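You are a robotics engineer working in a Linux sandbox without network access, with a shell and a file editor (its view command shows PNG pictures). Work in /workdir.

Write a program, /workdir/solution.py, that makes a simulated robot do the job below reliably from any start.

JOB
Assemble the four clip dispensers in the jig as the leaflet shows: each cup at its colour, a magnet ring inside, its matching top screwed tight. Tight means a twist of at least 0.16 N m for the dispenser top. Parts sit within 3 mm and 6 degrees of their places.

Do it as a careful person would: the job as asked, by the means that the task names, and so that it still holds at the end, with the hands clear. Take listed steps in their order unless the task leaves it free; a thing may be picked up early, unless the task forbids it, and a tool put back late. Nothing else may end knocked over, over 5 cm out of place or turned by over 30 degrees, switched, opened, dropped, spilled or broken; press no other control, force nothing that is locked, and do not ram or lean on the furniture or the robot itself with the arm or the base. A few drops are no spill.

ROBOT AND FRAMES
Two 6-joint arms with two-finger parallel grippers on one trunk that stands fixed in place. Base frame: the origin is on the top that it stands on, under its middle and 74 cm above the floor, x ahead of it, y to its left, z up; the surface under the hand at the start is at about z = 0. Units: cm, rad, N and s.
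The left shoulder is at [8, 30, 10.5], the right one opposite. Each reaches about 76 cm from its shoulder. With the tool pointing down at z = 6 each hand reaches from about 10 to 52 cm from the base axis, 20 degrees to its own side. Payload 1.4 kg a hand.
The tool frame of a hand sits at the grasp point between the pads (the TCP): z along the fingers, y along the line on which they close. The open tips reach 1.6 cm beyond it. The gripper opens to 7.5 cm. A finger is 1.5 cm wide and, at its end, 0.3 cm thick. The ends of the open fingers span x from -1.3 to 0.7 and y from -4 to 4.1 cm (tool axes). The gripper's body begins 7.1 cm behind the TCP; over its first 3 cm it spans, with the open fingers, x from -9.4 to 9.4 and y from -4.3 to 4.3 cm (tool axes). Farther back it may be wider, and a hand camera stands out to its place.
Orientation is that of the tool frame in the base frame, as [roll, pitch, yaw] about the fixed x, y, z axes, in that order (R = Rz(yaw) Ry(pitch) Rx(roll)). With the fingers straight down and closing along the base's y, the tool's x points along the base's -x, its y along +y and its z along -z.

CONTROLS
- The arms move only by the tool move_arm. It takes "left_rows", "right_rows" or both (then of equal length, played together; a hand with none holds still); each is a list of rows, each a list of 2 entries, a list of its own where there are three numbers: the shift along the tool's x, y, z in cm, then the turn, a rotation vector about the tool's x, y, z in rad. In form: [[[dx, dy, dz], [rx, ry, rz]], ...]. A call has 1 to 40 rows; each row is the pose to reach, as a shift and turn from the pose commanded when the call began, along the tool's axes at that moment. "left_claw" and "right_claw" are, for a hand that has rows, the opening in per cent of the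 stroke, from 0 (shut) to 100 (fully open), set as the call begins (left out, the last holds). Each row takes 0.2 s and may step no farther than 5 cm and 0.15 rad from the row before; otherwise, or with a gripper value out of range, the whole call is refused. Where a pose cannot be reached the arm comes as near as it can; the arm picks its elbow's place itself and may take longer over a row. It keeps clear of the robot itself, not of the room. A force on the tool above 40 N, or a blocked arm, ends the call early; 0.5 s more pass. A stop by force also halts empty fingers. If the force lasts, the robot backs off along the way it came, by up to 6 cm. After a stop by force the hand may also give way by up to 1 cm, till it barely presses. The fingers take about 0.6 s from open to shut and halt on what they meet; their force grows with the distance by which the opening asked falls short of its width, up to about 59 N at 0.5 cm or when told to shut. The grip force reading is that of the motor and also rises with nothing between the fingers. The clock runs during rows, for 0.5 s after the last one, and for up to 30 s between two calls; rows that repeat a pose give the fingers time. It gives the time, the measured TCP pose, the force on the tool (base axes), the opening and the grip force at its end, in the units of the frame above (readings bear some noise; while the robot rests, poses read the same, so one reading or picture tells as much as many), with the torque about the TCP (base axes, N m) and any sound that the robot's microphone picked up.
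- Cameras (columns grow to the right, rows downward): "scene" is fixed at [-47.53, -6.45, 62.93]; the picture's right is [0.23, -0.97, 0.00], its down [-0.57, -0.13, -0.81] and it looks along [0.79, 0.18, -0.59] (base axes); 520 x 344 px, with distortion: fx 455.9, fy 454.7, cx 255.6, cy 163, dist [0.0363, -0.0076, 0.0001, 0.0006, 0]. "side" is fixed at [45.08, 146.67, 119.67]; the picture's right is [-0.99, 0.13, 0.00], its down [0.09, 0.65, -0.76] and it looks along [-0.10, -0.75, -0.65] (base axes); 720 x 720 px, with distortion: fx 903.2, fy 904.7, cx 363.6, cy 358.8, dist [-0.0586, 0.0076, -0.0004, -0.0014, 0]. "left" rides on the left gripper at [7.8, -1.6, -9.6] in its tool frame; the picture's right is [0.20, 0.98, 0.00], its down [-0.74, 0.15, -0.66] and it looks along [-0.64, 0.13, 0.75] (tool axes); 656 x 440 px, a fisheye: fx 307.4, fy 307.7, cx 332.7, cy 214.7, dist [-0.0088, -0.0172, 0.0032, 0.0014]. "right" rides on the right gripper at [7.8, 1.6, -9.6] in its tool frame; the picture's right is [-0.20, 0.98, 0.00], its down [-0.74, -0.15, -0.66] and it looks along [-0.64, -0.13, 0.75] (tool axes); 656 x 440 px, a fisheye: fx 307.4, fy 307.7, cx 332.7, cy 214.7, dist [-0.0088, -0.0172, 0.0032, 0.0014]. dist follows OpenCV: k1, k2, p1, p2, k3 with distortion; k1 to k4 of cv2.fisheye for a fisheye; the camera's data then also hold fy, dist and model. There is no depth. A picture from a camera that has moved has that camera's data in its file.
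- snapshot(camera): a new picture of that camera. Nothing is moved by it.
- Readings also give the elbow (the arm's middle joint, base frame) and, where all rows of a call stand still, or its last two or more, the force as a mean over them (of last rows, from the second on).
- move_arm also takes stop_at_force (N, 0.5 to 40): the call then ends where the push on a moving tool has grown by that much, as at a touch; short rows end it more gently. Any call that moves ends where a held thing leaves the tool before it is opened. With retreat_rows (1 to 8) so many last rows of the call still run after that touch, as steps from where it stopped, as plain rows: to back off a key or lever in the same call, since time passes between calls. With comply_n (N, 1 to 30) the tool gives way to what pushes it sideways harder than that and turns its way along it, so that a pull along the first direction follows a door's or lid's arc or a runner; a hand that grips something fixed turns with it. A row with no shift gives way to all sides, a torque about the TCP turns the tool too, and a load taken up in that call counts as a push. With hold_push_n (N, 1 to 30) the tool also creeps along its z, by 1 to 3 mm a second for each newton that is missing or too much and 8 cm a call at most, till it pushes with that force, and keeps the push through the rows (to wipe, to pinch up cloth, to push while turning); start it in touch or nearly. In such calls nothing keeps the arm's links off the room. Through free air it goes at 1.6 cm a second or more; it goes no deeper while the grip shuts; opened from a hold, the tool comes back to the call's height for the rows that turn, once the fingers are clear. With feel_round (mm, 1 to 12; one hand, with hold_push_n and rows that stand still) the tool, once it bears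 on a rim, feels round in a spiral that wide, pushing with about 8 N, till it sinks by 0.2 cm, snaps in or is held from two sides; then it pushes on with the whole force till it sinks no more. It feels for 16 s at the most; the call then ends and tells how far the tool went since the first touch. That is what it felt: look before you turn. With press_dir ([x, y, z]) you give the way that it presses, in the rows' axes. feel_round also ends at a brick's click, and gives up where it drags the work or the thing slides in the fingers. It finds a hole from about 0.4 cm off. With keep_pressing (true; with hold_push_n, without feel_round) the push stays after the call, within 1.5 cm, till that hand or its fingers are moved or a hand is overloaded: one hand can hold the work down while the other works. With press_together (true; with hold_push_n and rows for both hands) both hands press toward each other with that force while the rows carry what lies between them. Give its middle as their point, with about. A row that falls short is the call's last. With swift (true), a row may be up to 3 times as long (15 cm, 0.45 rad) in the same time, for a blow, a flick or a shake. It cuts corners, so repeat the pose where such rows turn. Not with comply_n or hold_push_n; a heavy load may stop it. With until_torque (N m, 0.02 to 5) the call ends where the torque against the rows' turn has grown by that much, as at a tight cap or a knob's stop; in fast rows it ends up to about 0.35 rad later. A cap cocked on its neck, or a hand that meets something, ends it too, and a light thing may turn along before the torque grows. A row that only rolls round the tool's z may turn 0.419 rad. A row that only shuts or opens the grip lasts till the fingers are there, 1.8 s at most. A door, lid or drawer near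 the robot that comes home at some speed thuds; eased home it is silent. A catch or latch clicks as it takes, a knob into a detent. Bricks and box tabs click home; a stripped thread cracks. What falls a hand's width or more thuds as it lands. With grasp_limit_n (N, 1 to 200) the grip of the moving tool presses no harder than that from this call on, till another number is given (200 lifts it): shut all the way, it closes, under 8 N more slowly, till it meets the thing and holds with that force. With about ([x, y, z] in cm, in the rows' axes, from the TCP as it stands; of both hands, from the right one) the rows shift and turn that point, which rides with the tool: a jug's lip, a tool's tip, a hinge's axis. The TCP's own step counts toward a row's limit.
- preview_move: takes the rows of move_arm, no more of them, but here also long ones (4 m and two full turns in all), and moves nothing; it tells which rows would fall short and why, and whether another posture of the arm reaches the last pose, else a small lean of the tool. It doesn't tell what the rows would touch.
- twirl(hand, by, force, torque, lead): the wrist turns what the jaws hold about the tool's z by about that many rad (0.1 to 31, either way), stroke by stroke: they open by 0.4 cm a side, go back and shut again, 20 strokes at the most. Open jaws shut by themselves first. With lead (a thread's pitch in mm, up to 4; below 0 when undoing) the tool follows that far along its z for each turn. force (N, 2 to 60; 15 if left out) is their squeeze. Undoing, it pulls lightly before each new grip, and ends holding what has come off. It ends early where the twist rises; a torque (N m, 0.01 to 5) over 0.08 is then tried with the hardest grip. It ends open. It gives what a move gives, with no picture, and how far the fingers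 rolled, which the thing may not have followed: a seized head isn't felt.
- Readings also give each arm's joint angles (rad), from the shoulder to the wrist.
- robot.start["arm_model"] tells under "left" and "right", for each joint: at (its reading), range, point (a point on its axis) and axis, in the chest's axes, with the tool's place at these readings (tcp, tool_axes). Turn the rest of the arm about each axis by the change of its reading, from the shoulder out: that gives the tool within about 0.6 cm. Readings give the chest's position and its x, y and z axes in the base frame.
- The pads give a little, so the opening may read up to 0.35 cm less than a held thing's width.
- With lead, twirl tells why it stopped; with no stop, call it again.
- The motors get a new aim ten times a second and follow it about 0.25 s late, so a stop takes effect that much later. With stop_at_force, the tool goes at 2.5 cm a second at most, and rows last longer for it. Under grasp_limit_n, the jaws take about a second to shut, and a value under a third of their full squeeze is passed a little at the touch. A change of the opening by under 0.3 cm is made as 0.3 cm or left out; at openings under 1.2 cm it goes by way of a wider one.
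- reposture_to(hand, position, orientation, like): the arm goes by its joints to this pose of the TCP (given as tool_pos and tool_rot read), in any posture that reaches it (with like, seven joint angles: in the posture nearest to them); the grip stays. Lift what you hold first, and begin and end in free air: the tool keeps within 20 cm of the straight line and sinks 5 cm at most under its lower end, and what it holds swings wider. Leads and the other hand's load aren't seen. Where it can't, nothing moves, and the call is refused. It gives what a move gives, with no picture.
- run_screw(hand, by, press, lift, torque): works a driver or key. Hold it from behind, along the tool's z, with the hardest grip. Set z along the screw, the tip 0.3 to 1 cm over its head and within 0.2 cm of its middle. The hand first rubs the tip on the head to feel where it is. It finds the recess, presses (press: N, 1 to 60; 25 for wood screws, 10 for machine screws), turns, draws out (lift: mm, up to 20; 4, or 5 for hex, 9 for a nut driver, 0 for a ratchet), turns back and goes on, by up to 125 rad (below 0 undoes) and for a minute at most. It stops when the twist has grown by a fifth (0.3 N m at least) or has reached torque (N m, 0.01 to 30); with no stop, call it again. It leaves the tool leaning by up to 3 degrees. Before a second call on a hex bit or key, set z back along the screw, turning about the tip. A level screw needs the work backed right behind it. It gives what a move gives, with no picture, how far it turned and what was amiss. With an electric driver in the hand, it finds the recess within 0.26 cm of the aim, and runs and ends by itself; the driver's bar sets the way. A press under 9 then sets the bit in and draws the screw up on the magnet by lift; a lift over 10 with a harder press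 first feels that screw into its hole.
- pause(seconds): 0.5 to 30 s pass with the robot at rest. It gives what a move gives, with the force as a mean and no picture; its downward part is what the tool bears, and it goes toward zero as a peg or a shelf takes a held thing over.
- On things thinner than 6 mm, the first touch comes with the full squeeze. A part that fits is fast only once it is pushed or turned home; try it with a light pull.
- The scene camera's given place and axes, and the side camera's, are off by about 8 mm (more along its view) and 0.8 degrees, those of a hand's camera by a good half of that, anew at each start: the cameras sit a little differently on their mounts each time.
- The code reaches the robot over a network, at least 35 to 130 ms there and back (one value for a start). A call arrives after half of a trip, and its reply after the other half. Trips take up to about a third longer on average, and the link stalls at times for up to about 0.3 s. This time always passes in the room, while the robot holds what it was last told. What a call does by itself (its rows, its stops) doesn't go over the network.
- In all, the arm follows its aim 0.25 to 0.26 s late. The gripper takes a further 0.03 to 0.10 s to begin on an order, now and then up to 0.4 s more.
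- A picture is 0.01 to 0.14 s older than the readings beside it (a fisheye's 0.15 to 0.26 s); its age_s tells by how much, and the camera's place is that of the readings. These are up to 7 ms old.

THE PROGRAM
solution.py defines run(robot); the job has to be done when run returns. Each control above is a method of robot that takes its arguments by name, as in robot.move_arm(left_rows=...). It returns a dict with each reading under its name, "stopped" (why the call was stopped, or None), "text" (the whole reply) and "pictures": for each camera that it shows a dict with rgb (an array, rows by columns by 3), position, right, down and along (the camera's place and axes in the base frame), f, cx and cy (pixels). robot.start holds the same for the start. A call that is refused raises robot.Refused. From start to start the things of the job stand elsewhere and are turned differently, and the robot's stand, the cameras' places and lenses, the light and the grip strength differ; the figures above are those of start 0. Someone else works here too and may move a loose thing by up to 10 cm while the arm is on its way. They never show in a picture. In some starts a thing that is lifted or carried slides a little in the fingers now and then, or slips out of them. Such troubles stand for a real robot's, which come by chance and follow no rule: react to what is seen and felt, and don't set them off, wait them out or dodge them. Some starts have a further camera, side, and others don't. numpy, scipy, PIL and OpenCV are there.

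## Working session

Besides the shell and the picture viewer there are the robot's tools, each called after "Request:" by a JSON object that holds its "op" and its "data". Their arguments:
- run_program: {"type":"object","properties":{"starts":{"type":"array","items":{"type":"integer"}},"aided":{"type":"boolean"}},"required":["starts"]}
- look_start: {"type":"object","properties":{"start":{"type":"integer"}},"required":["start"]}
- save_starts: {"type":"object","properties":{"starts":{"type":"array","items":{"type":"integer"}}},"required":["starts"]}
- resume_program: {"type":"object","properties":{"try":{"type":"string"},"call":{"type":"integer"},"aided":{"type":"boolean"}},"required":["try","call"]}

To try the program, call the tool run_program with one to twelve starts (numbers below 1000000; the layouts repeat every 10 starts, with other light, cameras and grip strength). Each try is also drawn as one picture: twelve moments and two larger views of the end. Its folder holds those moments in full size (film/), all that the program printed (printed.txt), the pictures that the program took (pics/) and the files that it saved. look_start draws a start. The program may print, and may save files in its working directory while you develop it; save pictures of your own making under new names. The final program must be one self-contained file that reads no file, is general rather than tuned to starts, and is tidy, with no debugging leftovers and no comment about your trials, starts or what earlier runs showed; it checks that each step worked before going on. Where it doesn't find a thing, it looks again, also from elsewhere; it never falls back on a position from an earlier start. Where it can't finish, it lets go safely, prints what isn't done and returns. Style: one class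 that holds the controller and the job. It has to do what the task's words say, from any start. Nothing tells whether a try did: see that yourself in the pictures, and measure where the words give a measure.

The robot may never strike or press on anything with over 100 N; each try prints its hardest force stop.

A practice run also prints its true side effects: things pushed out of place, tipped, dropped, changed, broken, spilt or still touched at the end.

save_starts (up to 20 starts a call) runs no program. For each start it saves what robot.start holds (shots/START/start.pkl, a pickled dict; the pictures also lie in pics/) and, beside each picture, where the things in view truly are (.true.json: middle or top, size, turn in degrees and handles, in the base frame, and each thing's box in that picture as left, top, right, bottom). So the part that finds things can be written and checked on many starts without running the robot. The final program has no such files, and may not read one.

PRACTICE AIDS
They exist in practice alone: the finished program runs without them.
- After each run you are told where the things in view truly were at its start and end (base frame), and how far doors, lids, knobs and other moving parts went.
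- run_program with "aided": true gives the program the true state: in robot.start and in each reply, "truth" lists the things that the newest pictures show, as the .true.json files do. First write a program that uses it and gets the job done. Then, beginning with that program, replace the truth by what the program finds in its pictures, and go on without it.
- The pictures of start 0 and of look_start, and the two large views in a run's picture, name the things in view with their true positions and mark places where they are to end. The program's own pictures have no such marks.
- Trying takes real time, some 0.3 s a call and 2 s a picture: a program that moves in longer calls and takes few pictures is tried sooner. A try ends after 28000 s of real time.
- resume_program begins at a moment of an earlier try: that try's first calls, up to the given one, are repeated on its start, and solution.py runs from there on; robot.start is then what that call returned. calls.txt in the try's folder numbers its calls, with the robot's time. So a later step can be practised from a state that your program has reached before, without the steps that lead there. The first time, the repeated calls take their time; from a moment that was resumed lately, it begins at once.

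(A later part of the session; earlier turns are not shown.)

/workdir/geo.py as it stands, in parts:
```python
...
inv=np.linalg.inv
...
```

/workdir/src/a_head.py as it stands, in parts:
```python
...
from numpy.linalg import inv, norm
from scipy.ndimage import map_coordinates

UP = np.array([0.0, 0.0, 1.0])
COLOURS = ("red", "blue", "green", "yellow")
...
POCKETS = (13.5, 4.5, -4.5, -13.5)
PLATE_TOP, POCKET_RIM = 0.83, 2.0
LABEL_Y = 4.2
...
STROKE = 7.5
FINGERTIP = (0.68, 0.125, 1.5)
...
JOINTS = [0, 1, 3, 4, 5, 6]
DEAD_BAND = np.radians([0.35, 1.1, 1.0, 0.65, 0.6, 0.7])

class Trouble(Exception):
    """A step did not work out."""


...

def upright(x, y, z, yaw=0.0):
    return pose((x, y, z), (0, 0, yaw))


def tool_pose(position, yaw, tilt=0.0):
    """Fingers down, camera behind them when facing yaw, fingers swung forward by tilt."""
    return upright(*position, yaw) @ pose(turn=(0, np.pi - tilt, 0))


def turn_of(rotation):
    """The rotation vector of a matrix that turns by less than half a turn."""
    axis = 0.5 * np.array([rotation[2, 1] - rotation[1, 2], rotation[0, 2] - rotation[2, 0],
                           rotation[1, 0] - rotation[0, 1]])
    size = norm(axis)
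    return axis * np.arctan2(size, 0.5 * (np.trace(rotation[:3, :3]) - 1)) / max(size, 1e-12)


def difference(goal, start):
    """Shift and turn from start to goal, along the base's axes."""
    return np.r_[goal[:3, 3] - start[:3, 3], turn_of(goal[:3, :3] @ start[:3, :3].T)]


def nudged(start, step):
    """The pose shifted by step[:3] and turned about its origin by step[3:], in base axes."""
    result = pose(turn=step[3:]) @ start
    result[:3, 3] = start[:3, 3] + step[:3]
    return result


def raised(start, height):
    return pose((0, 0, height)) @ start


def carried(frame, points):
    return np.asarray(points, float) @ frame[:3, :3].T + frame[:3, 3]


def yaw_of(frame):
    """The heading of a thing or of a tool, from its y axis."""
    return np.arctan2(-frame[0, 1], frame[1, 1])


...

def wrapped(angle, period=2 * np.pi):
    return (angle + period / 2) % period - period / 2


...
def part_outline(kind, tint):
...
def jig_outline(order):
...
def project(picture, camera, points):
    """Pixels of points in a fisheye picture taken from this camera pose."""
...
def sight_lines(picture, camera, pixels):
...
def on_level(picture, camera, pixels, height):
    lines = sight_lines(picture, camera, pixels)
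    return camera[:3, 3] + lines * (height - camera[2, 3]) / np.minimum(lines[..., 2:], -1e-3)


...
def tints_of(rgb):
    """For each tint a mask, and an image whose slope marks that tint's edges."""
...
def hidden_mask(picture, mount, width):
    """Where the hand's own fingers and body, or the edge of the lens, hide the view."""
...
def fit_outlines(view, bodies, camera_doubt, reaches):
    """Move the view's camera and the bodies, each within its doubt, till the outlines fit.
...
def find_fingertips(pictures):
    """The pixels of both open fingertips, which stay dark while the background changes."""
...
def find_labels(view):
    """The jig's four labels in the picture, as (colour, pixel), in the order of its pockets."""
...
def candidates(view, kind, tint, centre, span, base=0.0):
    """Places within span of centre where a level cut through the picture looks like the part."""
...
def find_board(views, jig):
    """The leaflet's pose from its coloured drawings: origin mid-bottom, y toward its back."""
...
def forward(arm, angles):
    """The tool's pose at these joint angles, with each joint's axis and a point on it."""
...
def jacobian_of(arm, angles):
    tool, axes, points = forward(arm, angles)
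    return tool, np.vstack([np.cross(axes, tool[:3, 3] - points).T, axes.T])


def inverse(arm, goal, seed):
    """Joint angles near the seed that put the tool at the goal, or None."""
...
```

```bash
cd /workdir/src; cat > b_ctrl.py <<'EOF'

class DispenserJob:
    """The controller of both arms, and the job."""

    def __init__(self, robot):
        self.robot = robot
        self.left, self.right = (self.new_hand(name) for name in ("left", "right"))
        self.jig = self.board = None
        self.order = COLOURS
        self.things = []
        self.take_readings(robot.start)

    def new_hand(self, name):
        start = self.robot.start
        model, chest = start["arm_model"][name], np.eye(4)
        chest[:3, :3], chest[:3, 3] = np.transpose(start["chest axes"]), start["chest position"]
        axes = np.array(model["axis"])[JOINTS] @ chest[:3, :3].T
        tool = chest @ frame_of(model["tool_axes"], model["tcp"])
        hand = Record(name=name, axes=axes / norm(axes, axis=1, keepdims=True), tool=tool,
                      points=carried(chest, model["point"])[JOINTS],
                      reference=np.array(model["at"])[JOINTS], limits=np.array(model["range"])[JOINTS],
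                      offset=np.zeros(6), command=tool, held=None, located=False)
        hand.aim = hand.reference.copy()
        picture = start["pictures"][name]
        hand.mount = inv(tool) @ frame_of([picture[key] for key in ("right", "down", "along")],
                                          picture["position"])
        return hand

    # ------------------------------------------------------------------------ moving

    def take_readings(self, reply):
        self.reply = reply
        for hand in (self.left, self.right):
            hand.angles = np.array(reply[hand.name + "_joint angles"])[JOINTS]
            hand.width = reply[hand.name + "_gripper_width"]
            hand.force = np.array(reply[hand.name + "_wrist_force"])

    def tool(self, hand):
        """Where the tool truly is, as far as the last picture tells."""
        return forward(hand, hand.angles + hand.offset)[0]

    def play(self, hand, aims, opening=None, **options):
        """Send the motors through these joint aims, a row each."""
        rows, last = [], hand.command
        for aim in aims:
            goal = forward(hand, aim)[0]
            step = difference(goal, last)
            count = int(max(norm(step[:3]) / 4.5, norm(step[3:]) / 0.135)) + 1
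            rows += [nudged(last, step * (k + 1) / count) for k in range(count)]
            last = goal
        if opening is not None:
            options[hand.name + "_claw"] = float(np.clip(100 * opening / STROKE, 0, 100))
        for first in range(0, len(rows), 40):
            steps = [inv(hand.command) @ row for row in rows[first:first + 40]]
            options[hand.name + "_rows"] = [[step[:3, 3].tolist(), turn_of(step).tolist()] for step in steps]
            self.take_readings(self.robot.move_arm(**options))
            if self.reply["stopped"]:
                hand.aim = hand.angles.copy()
                hand.command = forward(hand, hand.aim)[0]
                raise Trouble(f"the {hand.name} arm was stopped: {self.reply['stopped']}")
            hand.command = hand.command @ steps[-1]
        hand.aim = np.array(aims[-1])

    def follow(self, hand, path, opening=None, **options):
        """Lead the joints along a path of readings, each aim ahead by its joint's friction."""
        aims, aim, anchor = [], hand.aim.copy(), hand.angles.copy()
        for angles in path:
            moving = abs(angles - anchor) > 0.001
            aim = np.where(moving, angles + DEAD_BAND * np.sign(angles - anchor), aim)
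            anchor = np.where(moving, angles, anchor)
            aims.append(aim)
        self.play(hand, aims + [aim], opening, **options)

    def joint_path(self, hand, goals, pace, seed=None):
        """Joint readings along straight lines through these true tool poses, pace cm apart."""
        angles = hand.angles + hand.offset if seed is None else seed
        last, path = forward(hand, angles)[0], []
        for goal in goals:
            step = difference(goal, last)
            count = int(max(norm(step[:3]), 35 * norm(step[3:])) / pace) + 1
            for k in range(count):
                angles = inverse(hand, nudged(last, step * (k + 1) / count), angles)
                if angles is None:
                    return None
                path.append(angles - hand.offset)
            last = goal
        return path

    def move(self, hand, *goals, pace=3.0, opening=None, **options):
        path = self.joint_path(hand, goals, pace)
        if path is None:
            raise Trouble(f"the {hand.name} arm cannot follow its way")
        self.follow(hand, path, opening, **options)

    # ------------------------------------------------------------------------ looking

    def snapshot(self, hand):
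        picture = self.robot.snapshot(camera=hand.name)["pictures"][hand.name]
        return Record(picture=picture, angles=hand.angles.copy(), width=hand.width)

    def prepare(self, hand, view):
        view.masks, view.slopes = tints_of(view.picture["rgb"])
        view.hidden = hidden_mask(view.picture, hand.mount, view.width)
        view.mount, view.tool = hand.mount, forward(hand, view.angles + hand.offset)[0]
        return view

    def adopt(self, hand, view, tool):
        """Take a fitted tool pose as the truth about this arm's readings."""
        angles = inverse(hand, tool, view.angles + hand.offset)
        if angles is not None:
            view.tool, hand.offset = tool, angles - view.angles

    def calibrate_mount(self, hand, pictures):
        """Shift the camera on the hand so that the fingertips appear where they are seen."""
        lines = sight_lines(pictures[0], hand.mount, find_fingertips(pictures))
        span = STROKE + 2 * FINGERTIP[1]
        depths = np.linalg.lstsq(np.c_[-lines[0], lines[1]], (0, span, 0), rcond=None)[0]
        position = np.array([FINGERTIP[0], 0, FINGERTIP[2]]) - depths @ lines / 2
        if norm(position - hand.mount[:3, 3]) > 2.5:
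            return False
        hand.mount[:3, 3] = position
        return True

    def locate(self, hand, view):
        """Find the jig by its labels and, from it, how far off this arm's readings are."""
        labels = find_labels(view)
        if labels is None:
            return False
        order, pixels = zip(*labels)
        places = on_level(view.picture, view.tool @ view.mount, pixels, PLATE_TOP)
        along = places[0] - places[-1]
        seen = upright(*places.mean(axis=0)[:2], 0, np.arctan2(along[1], along[0])) @ pose((0, -LABEL_Y, 0))
        jig = Record(pose=seen, outline=jig_outline(order), doubt=np.array([3, 3, 1e-3, 1e-4, 1e-4, 0.2]))
        doubt = np.array([0.1, 0.1, 0.5, 0.05, 0.05, 0.005])
        if self.jig:
            jig, doubt = self.jig, np.array([1, 1, 0.5, 0.05, 0.05, 0.05])
        spots = [(x, LABEL_Y, PLATE_TOP) for x in POCKETS]

        def gaps(steps):
            frame = nudged(jig.pose, steps[6:] * jig.doubt)
            camera = nudged(view.tool, steps[:6] * doubt) @ view.mount
            return np.r_[(project(view.picture, camera, carried(frame, spots)) - pixels).ravel(), steps]

        steps = least_squares(gaps, np.zeros(12)).x
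        trial = Record(**{**vars(jig), "pose": nudged(jig.pose, steps[6:] * jig.doubt)})
        rough = Record(**{**vars(view), "tool": nudged(view.tool, steps[:6] * doubt)})
        tool = fit_outlines(rough, [trial], doubt, (9, 6, 4, 2.5, 2.5))
        if trial.match < 0.55:
            return False
        if not self.jig:
            self.order, self.jig = order, trial
            self.jig.pose = upright(*trial.pose[:2, 3], 0, yaw_of(trial.pose))
            self.jig.doubt = FIXED
        self.adopt(hand, view, tool)
        hand.located = True
        return True

    def register(self, hand, view, things=()):
        """Fit the camera to the jig and to these loose things together."""
        jig = Record(**vars(self.jig))
        self.adopt(hand, view, fit_outlines(view, [jig, *things], DRIFT, (3, 2.5) if things else (9, 5, 3)))
        view.jig_hits = jig.hits

    def look(self, hand):
        view = self.prepare(hand, self.snapshot(hand))
        self.register(hand, view)
        return view

    def detect(self, view, kind, tint, centre, span, base=0.0):
        """All parts of this kind and tint that stand within span of centre, the surest first."""
        found = []
        for x, y in candidates(view, kind, tint, centre, span, base):
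            trials = [Record(kind=kind, tint=tint, outline=part_outline(kind, tint),
                             pose=upright(x, y, base, yaw), doubt=LYING[kind])
                      for yaw in (np.arange(4) * np.pi / 8 if kind == "cup" else [0])]
            for trial in trials:
                fit_outlines(view, [trial], FIXED, (5, 3, 2.5))
            best = max(trials, key=lambda trial: trial.hits)
            if best.match > 0.5 and best.share > 0.5 and best.hits > 20:
                found.append(best)
        found.sort(key=lambda thing: -thing.hits)
        return [thing for index, thing in enumerate(found)
                if all(apart(thing.pose, other.pose) > 2.5 for other in found[:index])]
EOF
python3 - <<'EOF'
s=open('a_head.py').read()
s=s.replace("from scipy.ndimage import map_coordinates\n","from scipy.ndimage import map_coordinates\nfrom scipy.optimize import least_squares\n")
s=s.replace("""

class Trouble""","""
# Doubts: standard deviations of a pose's shift and turn.
FIXED = np.full(6, 1e-5)
DRIFT = np.array([0.25, 0.25, 0.25, 0.01, 0.01, 0.01])
LYING = {"cup": np.array([1, 1, 0.02, 1e-3, 1e-3, 0.5]),
         "ring": np.array([1, 1, 0.02, 1e-3, 1e-3, 1e-4]),
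         "top": np.array([1, 1, 0.02, 1e-3, 1e-3, 1e-4])}


class Trouble""")
s=s.replace("""def upright(""","""def frame_of(axes, position):
    left, _, right = np.linalg.svd(np.transpose(axes))
    result = pose(position)
    result[:3, :3] = left @ right
    return result


def upright(""")
s=s.replace("""def wrapped(""","""def apart(one, other):
    return norm(one[:2, 3] - other[:2, 3])


def wrapped(""")
open('a_head.py','w').write(s)
EOF
cat > dev.py <<'EOF'

import pickle, time
np.set_printoptions(suppress=True, linewidth=220, precision=2)
class Recorder:
    def __init__(s, robot):
        s._r=robot; s.start=robot.start; s.Refused=robot.Refused; s.log=[('start',{},dict(robot.start))]; s.n=0; s.truth=robot.start.get('truth')
    def __getattr__(s, name):
        def call(**kw):
            r=getattr(s._r,name)(**kw); s.n+=1; s.log.append((name,kw,dict(r)))
            if name=='snapshot': s.truth=r.get('truth')
            return r
        return call
    def save(s): pickle.dump(s.log,open('log.pkl','wb'))
deg=np.degrees
EOF
cat > exp1.py <<'EOF'
def run(robot):
    rec=Recorder(robot); j=DispenserJob(rec); h=j.left
    try:
        j.move(h,tool_pose((30,20,18),-0.5)); v1=j.snapshot(h)
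        j.move(h,tool_pose((40,30,16),0.0,0.35)); v2=j.snapshot(h)
        print('mount',j.calibrate_mount(h,[robot.start['pictures']['left'],v1.picture,v2.picture]),h.mount[:3,3])
        print('locate',j.locate(h,j.prepare(h,v1)),j.order,j.jig.pose[:3,3],deg(yaw_of(j.jig.pose)),j.jig.match,deg(h.offset))
        def show(tag,goal=None):
            o=h.offset.copy(); v=j.look(h)
            e=difference(v.tool,forward(h,h.angles)[0])
            print(tag,'hits',v.jig_hits,'offset',deg(h.offset),'err',e[:3],deg(e[3:]),'' if goal is None else ('miss',difference(v.tool,goal)*[1,1,1,57,57,57]))
        for p,yaw,tilt in (((20,8,16),-1.1,0),((44,21,9),-0.785,0),((27,1,9),-0.785,0)):
            g=tool_pose(p,yaw,tilt); j.move(h,g); show('tour',g)
        g=tool_pose((34,9,8),-0.785); j.move(h,raised(g,3),g); show('tour',g)
        for joint in (3,4,0):
            a0=h.aim.copy(); q0=h.angles.copy(); t0=j.tool(h); J=jacobian_of(h,q0)[1]; o0=h.offset.copy()
            for d in (1.5,1.75,2.0,2.25,1.0,0.75,0.5,0.25):
                a=a0.copy(); a[joint]=q0[joint]+np.radians(d)*(0.6 if joint==0 else 1); j.play(h,[a,a]); v=j.look(h)
                print('joint',joint,'aim',round(deg(a[joint]-q0[joint]),2),'read',deg(h.angles-q0),'true',deg(h.angles+h.offset-q0-o0),'pos',difference(v.tool,t0)[:3])
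        j.move(h,tool_pose((30,28,16),0.0))
        h=j.right
        j.move(h,tool_pose((22,-14,18),0.75)); v1=j.snapshot(h)
        j.move(h,tool_pose((20,-20,16),0.3)); v2=j.snapshot(h)
        print('mount',j.calibrate_mount(h,[robot.start['pictures']['right'],v1.picture,v2.picture]),h.mount[:3,3])
        print('locate',j.locate(h,j.prepare(h,v1)),deg(h.offset))
        r=rec.reposture_to(hand='right',position=j.reply['right_tool_pos'],orientation=j.reply['right_tool_rot'])
        print(r['t']-j.reply['t'],deg(np.array(r['right_joint angles'])[JOINTS]-h.angles),r['stopped'])
    finally:
        rec.save()
EOF
cat a_head.py b_ctrl.py dev.py exp1.py > ../solution.py; cd ..; python3 - <<'EOF'
import solution as S, pickle, numpy as np, time
L=[e for e in pickle.load(open('runs/003_start0/log.pkl','rb')) if e['cam']=='left']
class R: start=pickle.load(open('shots/0/start.pkl','rb'))
j=S.DispenserJob(R); h=j.left
print(j.calibrate_mount(h,[R.start['pictures']['left'],L[11]['r']['pictures']['left'],L[8]['r']['pictures']['left']]),h.mount[:3,3])
def view(i): return j.prepare(h,S.Record(picture=L[i]['r']['pictures']['left'],angles=np.array(L[i]['last']['left_joint angles'])[S.JOINTS],width=L[i]['last']['left_gripper_width']))
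t=time.time(); v=view(11); print(j.locate(h,v),j.order,j.jig.pose[:3,3],np.degrees(S.yaw_of(j.jig.pose)),j.jig.match,np.degrees(h.offset),time.time()-t)
vs=[]
for i in range(15):
    t=time.time(); v=view(i); j.register(h,v); vs.append(v); print(i,v.jig_hits,np.degrees(h.offset),round(time.time()-t,2))
    if i in (11,9,12):
        for kind,tints in (('cup',S.COLOURS),('top',S.COLOURS),('ring',['black'])):
            for tint in tints:
                for th in j.detect(v,kind,tint,v.tool[:2,3],35): print('   ',kind,tint,th.pose[:3,3],round(np.degrees(S.yaw_of(th.pose))%90),th.hits,round(th.match,2),round(th.share,2))
        print(time.time()-t)
t=time.time(); b,s=S.find_board([vs[11],vs[1]],j.jig.pose); print(b[:3,3],np.degrees(S.yaw_of(b)),s,time.time()-t)
im=vs[11].picture['rgb'].copy(); im[vs[11].hidden>0,0]=200; im2=vs[14].picture['rgb'].copy(); im2[vs[14].hidden>0,0]=200
import geo; geo.save('v/a.png',np.hstack([im,im2]))
EOF
```

```text
True [ 7.3  -1.57 -9.1 ]
True ('red', 'blue', 'green', 'yellow') [37.35  9.54  0.  ] 44.75847245547193 0.9034749034749034 [-1.09 -3.24  3.93 -4.05 -2.01 -1.04] 0.0913541316986084
0 138 [-2.17 -3.32  4.95 -5.01 -4.06 -2.78] 0.05
1 152 [-2.82 -5.99  7.32 -6.22 -4.57 -3.67] 0.04
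2 232 [-0.82 -5.8   7.39 -6.53 -1.56 -0.86] 0.05
3 250 [ 0.35 -8.03 10.86 -9.12  0.24 -0.52] 0.05
4 235 [-0.65 -3.47  4.48 -4.72 -1.79 -0.45] 0.05
5 139 [-0.57 -1.45  1.75 -2.72 -1.87 -1.53] 0.05
6 191 [-0.49 -1.44  1.91 -2.73 -2.28 -0.57] 0.05
7 131 [ 0.32  0.18 -0.38 -0.89 -1.31 -0.17] 0.05
8 24 [ 0.43  0.35 -0.7  -0.53 -1.51 -0.2 ] 0.05
9 17 [ 0.32  0.33 -0.45 -0.64 -1.44 -0.31] 0.05
    cup red [55.6  43.36  0.01] 35 59 0.59 1.0
    cup blue [58.5  15.85  0.03] 55 69 0.69 1.0
    cup yellow [52.17 36.77 -0.  ] 38 66 0.66 1.0
1.10896635055542
10 30 [ 0.14  0.48 -0.76 -0.92 -1.76 -0.31] 0.04
11 235 [-1.   -2.91  3.48 -3.72 -1.92 -0.95] 0.04
    cup red [54.89 43.38 -0.01] 39 69 0.69 1.0
    cup blue [59.19 16.02  0.01] 57 77 0.77 1.0
    cup yellow [51.68 36.96 -0.01] 43 74 0.74 1.0
    top yellow [19.92 -7.61  0.  ] 90 62 1.0 1.0
    ring black [37.42 21.45 -0.01] 90 52 0.96 1.0
    ring black [34.32 27.41 -0.01] 0 50 0.93 1.0
    ring black [33.04 16.91 -0.01] 90 49 0.91 1.0
1.0973496437072754
12 200 [-0.35  0.29  0.42 -1.14 -0.44 -0.59] 0.04
    cup green [54.75 27.56 -0.01] 79 78 0.78 1.0
    top red [  9.88 -17.74   0.  ] 0 61 0.98 1.0
    top blue [15.77 11.13 -0.01] 90 52 0.84 1.0
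    top green [13.95 -2.64 -0.01] 90 47 0.96 0.79
    ring black [33.05 16.86 -0.01] 0 49 0.91 1.0
    ring black [34.4  27.39 -0.01] 0 47 0.87 1.0
    ring black [26.82 10.73 -0.01] 90 47 0.9 0.96
    ring black [37.45 21.41 -0.01] 0 47 0.87 1.0
1.1771020889282227
13 230 [-0.19 -0.19  0.21 -1.46 -1.34 -0.65] 0.04
14 210 [-0.19 -0.34  0.37 -1.52 -1.34 -0.6 ] 0.04
[51.1  -2.89  0.  ] -136.15826001673742 10.0804205 0.07655787467956543
```

View /workdir/v/a.png

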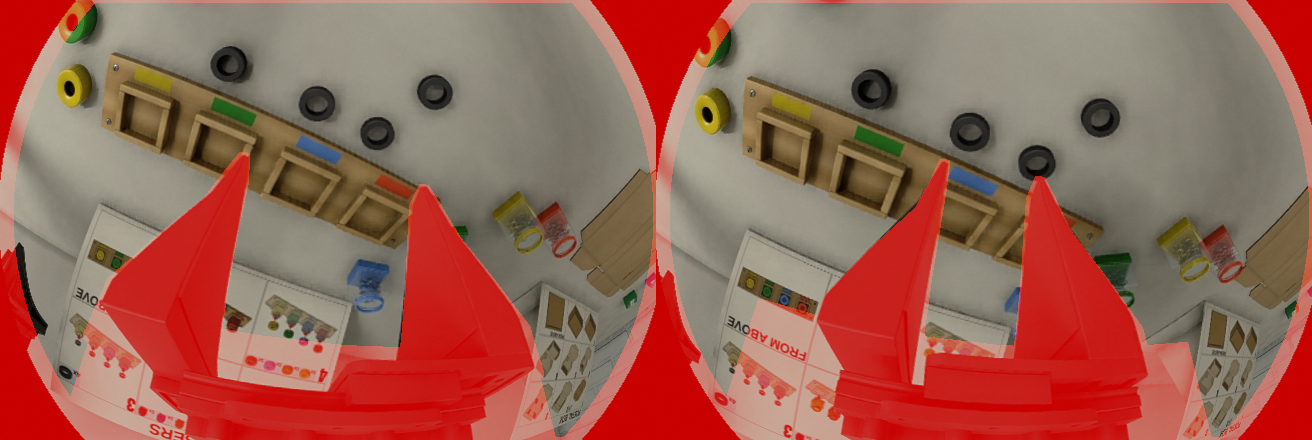

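```bash
cd /workdir; ls; ls src runs; wc -l src/*; cat src/a_head.py
```

```text
crop.py
fit0.py
fit003.pkl
fit003b.pkl
geo.py
lib0.py
mont.py
pics
runs
shots
solution.py
src
start0
t1.py
t10.py
t2.py
t2b.py
t3.py
t4.py
t5.py
t6.py
t7.py
t8.py
t9.py
v
runs:
002_start1
003_start0
004_start0
004_start1

src:
a_head.py
b_ctrl.py
dev.py
exp1.py
  461 src/a_head.py
  183 src/b_ctrl.py
   14 src/dev.py
   29 src/exp1.py
  687 total
"""Assemble four clip dispensers in a jig: cups, then magnet rings, then screw tops.

The arms are soft and their readings are a few degrees off, so every grasp and every
insertion is steered by the hand's camera: outlines of the jig and of the parts are fitted
to each picture, which gives the true pose of the hand, of the target and of what is held.
Lengths are in cm, angles in rad, poses are 4 x 4 matrices in the base frame.
"""
from types import SimpleNamespace as Record

import cv2
import numpy as np
from numpy.linalg import inv, norm
from scipy.ndimage import map_coordinates
from scipy.optimize import least_squares

UP = np.array([0.0, 0.0, 1.0])
COLOURS = ("red", "blue", "green", "yellow")

# The jig: x runs along the pockets, y toward the colour labels.
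POCKETS = (13.5, 4.5, -4.5, -13.5)
PLATE_TOP, POCKET_RIM = 0.83, 2.0
LABEL_Y = 4.2

# The parts, each with its origin in the middle of its underside.
HEIGHT = {"cup": 5.8, "ring": 0.95, "top": 1.9}
RADIUS = {"cup": 2.27, "ring": 1.6, "top": 2.32}

# The leaflet's board, and its rows of four coloured drawings as (first spot, step).
BOARD_HALF, BOARD_LENGTH, BOARD_LEAN = 21.0, 30.5, np.radians(30)
BOARD_ROWS = (((9.25, 7.0), (2.82, 0.0)), ((-3.8, 9.0), (2.58, -0.56)),
              ((-3.85, 21.65), (2.6, -0.56)), ((-7.75, 13.3), (-2.85, 0.0)),
              ((-17.3, 8.95), (2.62, -0.55)))

# The hand. A finger's corners are (x, thickness, z) in the tool frame.
STROKE = 7.5
FINGERTIP = (0.68, 0.125, 1.5)
FINGER = np.array([(0.65, 0, 1.55), (-0.6, 0, 1.55), (0.65, 0.25, 1.55), (-0.6, 0.25, 1.55),
                   (0.85, 0, 0), (-1.6, 0, 0), (0.85, 0.35, 0), (-1.6, 0.35, 0),
                   (0.85, 0, -1.8), (-2.6, 0, -1.8), (0.85, 0.65, -1.8), (-2.6, 0.65, -1.8),
                   (0.85, 0, -3.6), (-3.7, 0, -3.6), (0.85, 1.5, -3.6), (-3.7, 1.5, -3.6),
                   (0.85, 0, -5.5), (-5.0, 0, -5.5), (0.85, 2.35, -5.5), (-5.0, 2.35, -5.5),
                   (0.85, 0, -7.2), (-7.5, 0, -7.2), (0.85, 2.35, -7.2), (-7.5, 2.35, -7.2)])
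JOINTS = [0, 1, 3, 4, 5, 6]
DEAD_BAND = np.radians([0.35, 1.1, 1.0, 0.65, 0.6, 0.7])

# Doubts: standard deviations of a pose's shift and turn.
FIXED = np.full(6, 1e-5)
DRIFT = np.array([0.25, 0.25, 0.25, 0.01, 0.01, 0.01])
LYING = {"cup": np.array([1, 1, 0.02, 1e-3, 1e-3, 0.5]),
         "ring": np.array([1, 1, 0.02, 1e-3, 1e-3, 1e-4]),
         "top": np.array([1, 1, 0.02, 1e-3, 1e-3, 1e-4])}


class Trouble(Exception):
    """A step did not work out."""


# ---------------------------------------------------------------------------- geometry

def pose(position=(0, 0, 0), turn=(0, 0, 0)):
    """The pose with this position and this rotation vector."""
    result = np.eye(4)
    result[:3, :3] = cv2.Rodrigues(np.asarray(turn, float))[0]
    result[:3, 3] = position
    return result


def frame_of(axes, position):
    left, _, right = np.linalg.svd(np.transpose(axes))
    result = pose(position)
    result[:3, :3] = left @ right
    return result


def upright(x, y, z, yaw=0.0):
    return pose((x, y, z), (0, 0, yaw))


def tool_pose(position, yaw, tilt=0.0):
    """Fingers down, camera behind them when facing yaw, fingers swung forward by tilt."""
    return upright(*position, yaw) @ pose(turn=(0, np.pi - tilt, 0))


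def turn_of(rotation):
    """The rotation vector of a matrix that turns by less than half a turn."""
    axis = 0.5 * np.array([rotation[2, 1] - rotation[1, 2], rotation[0, 2] - rotation[2, 0],
                           rotation[1, 0] - rotation[0, 1]])
    size = norm(axis)
    return axis * np.arctan2(size, 0.5 * (np.trace(rotation[:3, :3]) - 1)) / max(size, 1e-12)


def difference(goal, start):
    """Shift and turn from start to goal, along the base's axes."""
    return np.r_[goal[:3, 3] - start[:3, 3], turn_of(goal[:3, :3] @ start[:3, :3].T)]


def nudged(start, step):
    """The pose shifted by step[:3] and turned about its origin by step[3:], in base axes."""
    result = pose(turn=step[3:]) @ start
    result[:3, 3] = start[:3, 3] + step[:3]
    return result


def raised(start, height):
    return pose((0, 0, height)) @ start


def carried(frame, points):
    return np.asarray(points, float) @ frame[:3, :3].T + frame[:3, 3]


def yaw_of(frame):
    """The heading of a thing or of a tool, from its y axis."""
    return np.arctan2(-frame[0, 1], frame[1, 1])


def lean_of(frame):
    return np.arccos(np.clip(frame[2, 2], -1, 1))


def apart(one, other):
    return norm(one[:2, 3] - other[:2, 3])


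def wrapped(angle, period=2 * np.pi):
    return (angle + period / 2) % period - period / 2


def box_distance(points, low, high):
    beyond = np.maximum(np.subtract(low, points), np.subtract(points, high))
    return norm(np.maximum(beyond, 0), axis=1) + np.minimum(beyond.max(axis=1), 0)


def post_distance(points, radius, height):
    flat = np.c_[norm(points[:, :2], axis=1), points[:, 2]]
    return box_distance(flat, (-radius, -height), (radius, height))


# ---------------------------------------------------------------------------- outlines

def circle(radius, count):
    angles = np.arange(count) * 2 * np.pi / count
    normals = np.c_[np.cos(angles), np.sin(angles), np.zeros(count)]
    return radius * normals, normals


def segment(start, end, count):
    """Points on a straight edge that has the solid on its left."""
    points = np.c_[np.linspace(start, end, count), np.zeros(count)]
    normal = np.cross(points[-1] - points[0], UP)
    return points, np.tile(normal / norm(normal), (count, 1))


def rectangle(x0, x1, y0, y1, along, across, corner=0.25):
    sides = (segment((x0 + corner, y0), (x1 - corner, y0), along),
             segment((x1, y0 + corner), (x1, y1 - corner), across),
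             segment((x1 - corner, y1), (x0 + corner, y1), along),
             segment((x0, y1 - corner), (x0, y0 + corner), across))
    return tuple(np.vstack(part) for part in zip(*sides))


def prism(shape, low, high, tint, hole=False):
    """Both rims of an upright prism, as samples for the edge search."""
    points, normals = shape
    count = len(points)
    return Record(points=np.vstack([points + low * UP, points + high * UP]),
                  normals=np.vstack([normals, normals]) * (-1 if hole else 1),
                  face=np.repeat([-1.0, 1.0], count), tint=np.full(2 * count, tint, object))


def joined(prisms):
    return Record(**{key: np.concatenate([getattr(part, key) for part in prisms])
                     for key in ("points", "normals", "face", "tint")})


def part_outline(kind, tint):
    if kind == "cup":
        return joined([prism(rectangle(-2.25, 2.25, -2.25, 2.25, 10, 10, 0.35), 0.06, 1.25, tint),
                       prism(circle(1.87, 36), 5.25, 5.75, tint),
                       prism(circle(1.62, 24), 5.38, 5.7, tint, hole=True)])
    if kind == "ring":
        return joined([prism(circle(1.6, 36), 0.06, 0.85, tint),
                       prism(circle(0.97, 18), 0.0, 0.9, tint, hole=True)])
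    return joined([prism(circle(2.29, 44), 0.0, 1.8, tint),
                   prism(circle(0.96, 18), 1.66, 1.77, tint, hole=True)])


def jig_outline(order):
    prisms = [prism(rectangle(x - 2.2, x + 2.2, LABEL_Y - 0.7, LABEL_Y + 0.7, 12, 4),
                    PLATE_TOP, PLATE_TOP, colour) for x, colour in zip(POCKETS, order)]
    edges = [segment((19.2, 5.18), (-19.2, 5.18), 60), segment((19.45, -4.1), (19.45, 4.9), 16),
             segment((-19.45, 4.9), (-19.45, -4.1), 16), segment((-19.2, -4.4), (19.2, -4.4), 60)]
    prisms += [prism(edge, 0.0, PLATE_TOP, "wood") for edge in edges]
    return joined(prisms)


# ---------------------------------------------------------------------------- pictures

def project(picture, camera, points):
    """Pixels of points in a fisheye picture taken from this camera pose."""
    local = (np.asarray(points, float) - camera[:3, 3]) @ camera[:3, :3]
    off_axis = np.hypot(local[..., 0], local[..., 1]) + 1e-9
    angle = np.minimum(np.arctan2(off_axis, local[..., 2]), 1.4)
    scale = angle * np.polyval(np.r_[picture["dist"][::-1], 1], angle ** 2) / off_axis
    return np.stack([picture["cx"] + picture["f"] * scale * local[..., 0],
                     picture["cy"] + picture["fy"] * scale * local[..., 1]], axis=-1)


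def sight_lines(picture, camera, pixels):
    flat = (np.asarray(pixels, float) - (picture["cx"], picture["cy"])) / (picture["f"], picture["fy"])
    radius = norm(flat, axis=-1, keepdims=True) + 1e-9
    angle = radius
    for _ in range(8):
        angle = radius / np.polyval(np.r_[picture["dist"][::-1], 1], angle ** 2)
    return np.concatenate([flat * np.sin(angle) / radius, np.cos(angle)], axis=-1) @ camera[:3, :3].T


def on_level(picture, camera, pixels, height):
    lines = sight_lines(picture, camera, pixels)
    return camera[:3, 3] + lines * (height - camera[2, 3]) / np.minimum(lines[..., 2:], -1e-3)


def sampled(image, pixels, order=0, outside=0):
    return map_coordinates(image, [pixels[..., 1], pixels[..., 0]], order=order, cval=outside)


def tints_of(rgb):
    """For each tint a mask, and an image whose slope marks that tint's edges."""
    image = rgb.astype(np.float32)
    brightest = image.max(axis=2)
    plain = (brightest > 0.6 * np.percentile(brightest, 85)) & (image.min(axis=2) > 0.67 * brightest)
    image *= 150 / np.median(image[plain], axis=0)
    red, green, blue = image.transpose(2, 0, 1)
    smooth = cv2.GaussianBlur(image, (0, 0), 0.7) / 255
    hue, saturation, value = cv2.cvtColor(smooth, cv2.COLOR_RGB2HSV).transpose(2, 0, 1)
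    lit = value > 0.1
    masks = {"red": ((hue < 22) | (hue > 345)) & (saturation > 0.5) & (value > 0.17),
             "yellow": (hue > 44) & (hue < 70) & (saturation > 0.45) & (value > 0.2),
             "green": (hue > 85) & (hue < 165) & (saturation > 0.35) & lit,
             "blue": (hue > 195) & (hue < 245) & (saturation > 0.33) & (value > 0.17),
             "wood": (hue > 22) & (hue < 46) & (saturation > 0.22) & lit,
             "black": (value < 0.29) & (saturation * value < 0.06)}
    slopes = {"red": red - green, "yellow": green - blue, "green": green - red,
              "blue": blue - red, "wood": red - blue, "black": -image.mean(axis=2)}
    return {tint: mask.astype(np.uint8) for tint, mask in masks.items()}, slopes


def finger_points(width):
    return [np.c_[FINGER[:, 0], side * (width / 2 + FINGER[:, 1]), FINGER[:, 2]] for side in (-1, 1)]


def hidden_mask(picture, mount, width):
    """Where the hand's own fingers and body, or the edge of the lens, hide the view."""
    rows, columns = picture["rgb"].shape[:2]
    mask = np.ones((rows, columns), np.uint8)
    cv2.circle(mask, (round(picture["cx"]), round(picture["cy"])), columns // 2 - 6, 0, -1)
    mask[[0, -1]] = mask[:, [0, -1]] = 1
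    solids = [finger[k:k + 8] for finger in finger_points(width) for k in range(0, len(FINGER) - 4, 4)]
    solids += [[(x, y + dy, z) for x in (0.8, -7) for dy in (0, 2) for z in (-6.1, -10)]
               for y in range(-6, 6, 2)]
    for solid in solids:
        corners = project(picture, mount, solid).round().astype(np.int32)
        cv2.fillConvexPoly(mask, cv2.convexHull(corners), 1)
    return cv2.dilate(mask, np.ones((5, 5), np.uint8))


def find_edges(view, camera, frame, outline, reach):
    """Search across an outline's silhouette, up to reach pixels, for the picture's edges."""
    toward = (inv(frame) @ camera)[:3, 3] - outline.points
    on_silhouette = ((toward * outline.normals).sum(axis=1) > 0) != (toward[:, 2] * outline.face > 0)
    points, normals, face, tint = (part[on_silhouette] for part in
                                   (outline.points, outline.normals, outline.face, outline.tint))
    pixels, ahead, beyond = (project(view.picture, camera, carried(frame, points + 0.01 * step))
                             for step in (0, np.cross(UP, normals), normals + face[:, None] * UP))
    along = (ahead - pixels) / (norm(ahead - pixels, axis=1, keepdims=True) + 1e-12)
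    across = along[:, ::-1] * (1, -1)
    across *= np.sign(((beyond - pixels) * across).sum(axis=1, keepdims=True))
    seen = sampled(view.hidden, pixels, outside=1) == 0
    points, pixels, along, across, tint = (part[seen] for part in (points, pixels, along, across, tint))
    steps = np.arange(-reach - 1.5, reach + 1.6, 0.5)
    offsets, found = np.zeros(len(points)), np.zeros(len(points), bool)
    for name in set(tint):
        chosen = tint == name
        line = pixels[chosen, None] + across[chosen, None] * steps[:, None]
        profile = sum(sampled(view.slopes[name], line + side * along[chosen, None], 1)
                      for side in (-1, 0, 1)) / 3
        drop = profile[:, :-4] - profile[:, 4:]
        before, here, after = drop[:, :-2], drop[:, 1:-1], drop[:, 2:]
        inner = sampled(view.masks[name], line)
        usable = ((here >= before) & (here > after) & (here > 9)
                  & (inner[:, :-6] | inner[:, 1:-5] > 0)
                  & (sampled(view.hidden, line[:, 3:-3], outside=1) == 0))
        merit = usable * here * (1 - 0.5 * (steps[3:-3] / (reach + 0.5)) ** 2)
        best = np.arange(len(line)), merit.argmax(axis=1)
        bend = np.minimum(before[best] - 2 * here[best] + after[best], -1e-6)
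        offsets[chosen] = steps[3:-3][best[1]] + np.clip(0.25 * (before[best] - after[best]) / bend, -0.5, 0.5)
        found[chosen] = usable[best]
    return Record(points=points[found], pixels=(pixels + across * offsets[:, None])[found],
                  across=across[found], visible=len(points), share=len(points) / max(1, len(seen)))


def fit_outlines(view, bodies, camera_doubt, reaches):
    """Move the view's camera and the bodies, each within its doubt, till the outlines fit.

    A doubt holds six standard deviations (shift and turn, base axes); the camera turns about
    the TCP. Sets each body's pose, its number of fitting edge samples and their share.
    """
    priors = [view.tool] + [body.pose for body in bodies]
    poses = list(priors)
    stiffness = np.concatenate([camera_doubt] + [body.doubt for body in bodies]) ** -2.0
    for reach in reaches:
        edges = [find_edges(view, poses[0] @ view.mount, frame, body.outline, reach)
                 for body, frame in zip(bodies, poses[1:])]
        for tolerance in (reach / 2, reach / 3, reach / 5):
            hessian = np.diag(stiffness)
            gradient = stiffness * np.concatenate([difference(*pair) for pair in zip(poses, priors)])
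            for index, (body, edge) in enumerate(zip(bodies, edges), 1):
                points = carried(poses[index], edge.points)
                probes = points + np.vstack([np.zeros(3), 1e-3 * np.eye(3)])[:, None]
                gaps = ((project(view.picture, poses[0] @ view.mount, probes) - edge.pixels)
                        * edge.across).sum(axis=-1)
                slope = (gaps[1:] - gaps[0]).T / 1e-3
                jacobian = np.hstack([-slope, -np.cross(points - poses[0][:3, 3], slope),
                                      slope, np.cross(points - poses[index][:3, 3], slope)])
                weights = 1 / (tolerance ** 2 + gaps[0] ** 2)
                unknowns = np.r_[0:6, 6 * index:6 * index + 6]
                hessian[np.ix_(unknowns, unknowns)] += jacobian.T @ (jacobian * weights[:, None])
                gradient[unknowns] += jacobian.T @ (weights * gaps[0])
                body.hits = int((abs(gaps[0]) < 1.0).sum())
                body.match, body.share = body.hits / max(edge.visible, 1), edge.share
            steps = -np.linalg.solve(hessian, gradient).reshape(-1, 6)
            poses = [nudged(*pair) for pair in zip(poses, steps)]
    for body, frame in zip(bodies, poses[1:]):
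        body.pose = frame
    return poses[0]


def find_fingertips(pictures):
    """The pixels of both open fingertips, which stay dark while the background changes."""
    image = np.max([picture["rgb"][..., 0] for picture in pictures], axis=0).astype(np.float32)
    dark = (image < 0.45 * np.percentile(image, 80)).astype(np.uint8)
    labels = cv2.connectedComponents(cv2.morphologyEx(dark, cv2.MORPH_OPEN, np.ones((3, 3))))[1]
    middle = image.shape[1] // 2
    rows, columns = np.nonzero(labels == np.bincount(labels[-30:, middle - 60:middle + 60].ravel())[1:].argmax() + 1)
    tips = []
    for side in (-1, 1):
        finger = abs(columns - middle - side * 90) < 70
        row = rows[finger].min()
        column = round(columns[finger & (rows < row + 3)].mean())
        patch = image[row - 8:row + 9, column - 8:column + 9]
        limit = (np.median(patch[:5]) + np.percentile(patch[-5:], 15)) / 2
        fine = (cv2.resize(patch, None, fx=8, fy=8, interpolation=cv2.INTER_CUBIC) < limit).astype(np.uint8)
        parts = cv2.connectedComponents(fine)[1]
        v, u = np.nonzero(parts == np.bincount(parts[-8:].ravel())[1:].argmax() + 1)
        tips.append((column - 8.5 + (u[v < v.min() + 24].mean() + 0.5) / 8, row - 8.5 + (v.min() + 0.5) / 8))
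    return np.array(tips)


def find_labels(view):
    """The jig's four labels in the picture, as (colour, pixel), in the order of its pockets."""
    camera = view.tool @ view.mount
    labels = []
    for colour in COLOURS:
        count, parts, stats, centres = cv2.connectedComponentsWithStats(view.masks[colour] & (1 - view.hidden))
        options = []
        for index in np.nonzero(stats[1:, cv2.CC_STAT_AREA] > 80)[0] + 1:
            blob = (parts == index).astype(np.uint8)
            border = cv2.dilate(blob, np.ones((7, 7))) > cv2.dilate(blob, np.ones((5, 5)))
            flat = on_level(view.picture, camera, np.argwhere(blob)[:, ::-1], PLATE_TOP)
            short, long = sorted(cv2.minAreaRect(flat[:, :2].astype(np.float32))[1])
            if view.masks["wood"][border].mean() > 0.6 and 0.8 < short < 2.5 and 3 < long < 6.5:
                options.append((abs(long - 4.4) + abs(short - 1.4), colour, centres[index]))
        if not options:
            return None
        labels.append(min(options, key=lambda option: option[0])[1:])
    places = on_level(view.picture, camera, [pixel for _, pixel in labels], PLATE_TOP)
    axis = np.linalg.svd(places - places.mean(axis=0))[2][0]
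    beside = [project(view.picture, camera, places + side * 4 * np.cross(UP, axis)) for side in (-1, 1)]
    wood = [sampled(view.masks["wood"], pixels).sum() for pixels in beside]
    along = places @ axis * (1 if wood[0] > wood[1] else -1)
    if wood[0] == wood[1] or abs(np.diff(np.sort(along)) - 9).max() > 2.5:
        return None
    return [labels[index] for index in np.argsort(-along)]


def candidates(view, kind, tint, centre, span, base=0.0):
    """Places within span of centre where a level cut through the picture looks like the part."""
    cell = 0.15
    axis = np.arange(-span - 3, span + 3, cell)
    x, y = np.meshgrid(centre[0] + axis, centre[1] + axis)
    distance = np.hypot(*np.mgrid[-21:22, -21:22]) * cell
    cuts = {"cup": ((5.5, 1.62, 1.9, 0.8), (5.5, 2.3, 2.7, -0.35), (5.5, 0, 1.2, -0.15), (1.1, 1.3, 2.2, 0.45)),
            "ring": ((0.8, 1.1, 1.5, 1.1), (0.8, 2.0, 2.4, -0.8), (0.5, 0, 0.6, -0.3)),
            "top": ((1.75, 1.2, 2.1, 1.1), (1.75, 2.7, 3.1, -0.6), (1.75, 0, 0.7, -0.4))}[kind]
    camera = view.tool @ view.mount
    score = np.zeros(x.shape, np.float32)
    for height, inner, outer, weight in cuts:
        pixels = project(view.picture, camera, np.dstack([x, y, np.full_like(x, base + height)]))
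        seen = sampled(1 - view.hidden, pixels).astype(np.float32)
        band = ((distance >= inner) & (distance <= outer)).astype(np.float32)
        band /= band.sum()
        score += (weight * cv2.filter2D(seen * sampled(view.masks[tint], pixels), -1, band)
                  / np.maximum(cv2.filter2D(seen, -1, band), 0.6))
    peaks = (score == cv2.dilate(score, np.ones((15, 15)))) & (score > 0.45)
    ranked = np.argsort(-score[peaks])[:8]
    return np.c_[x[peaks], y[peaks]][ranked]


def find_board(views, jig):
    """The leaflet's pose from its coloured drawings: origin mid-bottom, y toward its back."""
    spots = np.array([[np.add(first, np.multiply(step, k)) for first, step in BOARD_ROWS] for k in range(4)])
    spots = np.dstack([spots[..., 0], spots[..., 1] * np.sin(BOARD_LEAN), spots[..., 1] * np.cos(BOARD_LEAN)])
    nearness = [[np.exp(-cv2.distanceTransform(1 - (view.masks[colour] & (1 - view.hidden)), cv2.DIST_L2, 3) / 6)
                 for colour in COLOURS] for view in views]
    best, score = carried(jig, (0, -13, 0)) * (1, 1, 0) + (0, 0, yaw_of(jig) + np.pi), 0.0
    for span, swing, count in ((20, 0.6, 20), (2, 0.08, 5)):
        shifts = np.mgrid[-count:count + 1, -count:count + 1, :1].reshape(3, -1).T * span / count
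        trials = []
        for yaw in best[2] + np.linspace(-swing, swing, count + 1):
            points = carried(upright(best[0], best[1], 0, yaw), spots) + shifts[:, None, None]
            total = 0
            for view, maps in zip(views, nearness):
                pixels = project(view.picture, view.tool @ view.mount, points)
                total = total + sum(sampled(maps[k], pixels[:, k]).sum(axis=1) for k in range(4))
            trials.append((total.max(), *(best[:2] + shifts[total.argmax(), :2]), yaw))
        score, *best = max(trials)
        best = np.array(best)
    return upright(best[0], best[1], 0, best[2]), score


# ---------------------------------------------------------------------------- kinematics

def forward(arm, angles):
    """The tool's pose at these joint angles, with each joint's axis and a point on it."""
    frame, axes, points = np.eye(4), [], []
    for axis, point, angle in zip(arm.axes, arm.points, angles - arm.reference):
        axes.append(frame[:3, :3] @ axis)
        points.append(carried(frame, point))
        link = pose(turn=axis * angle)
        link[:3, 3] = point - link[:3, :3] @ point
        frame = frame @ link
    return frame @ arm.tool, np.array(axes), np.array(points)


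def jacobian_of(arm, angles):
    tool, axes, points = forward(arm, angles)
    return tool, np.vstack([np.cross(axes, tool[:3, 3] - points).T, axes.T])


def inverse(arm, goal, seed):
    """Joint angles near the seed that put the tool at the goal, or None."""
    angles = np.array(seed, float)
    for _ in range(30):
        tool, jacobian = jacobian_of(arm, angles)
        error = difference(goal, tool)
        if abs(error).max() < 1e-5:
            return angles
        step = np.linalg.lstsq(jacobian, error, rcond=None)[0]
        angles += step / max(1, abs(step).max() / 0.4)
    return None
```

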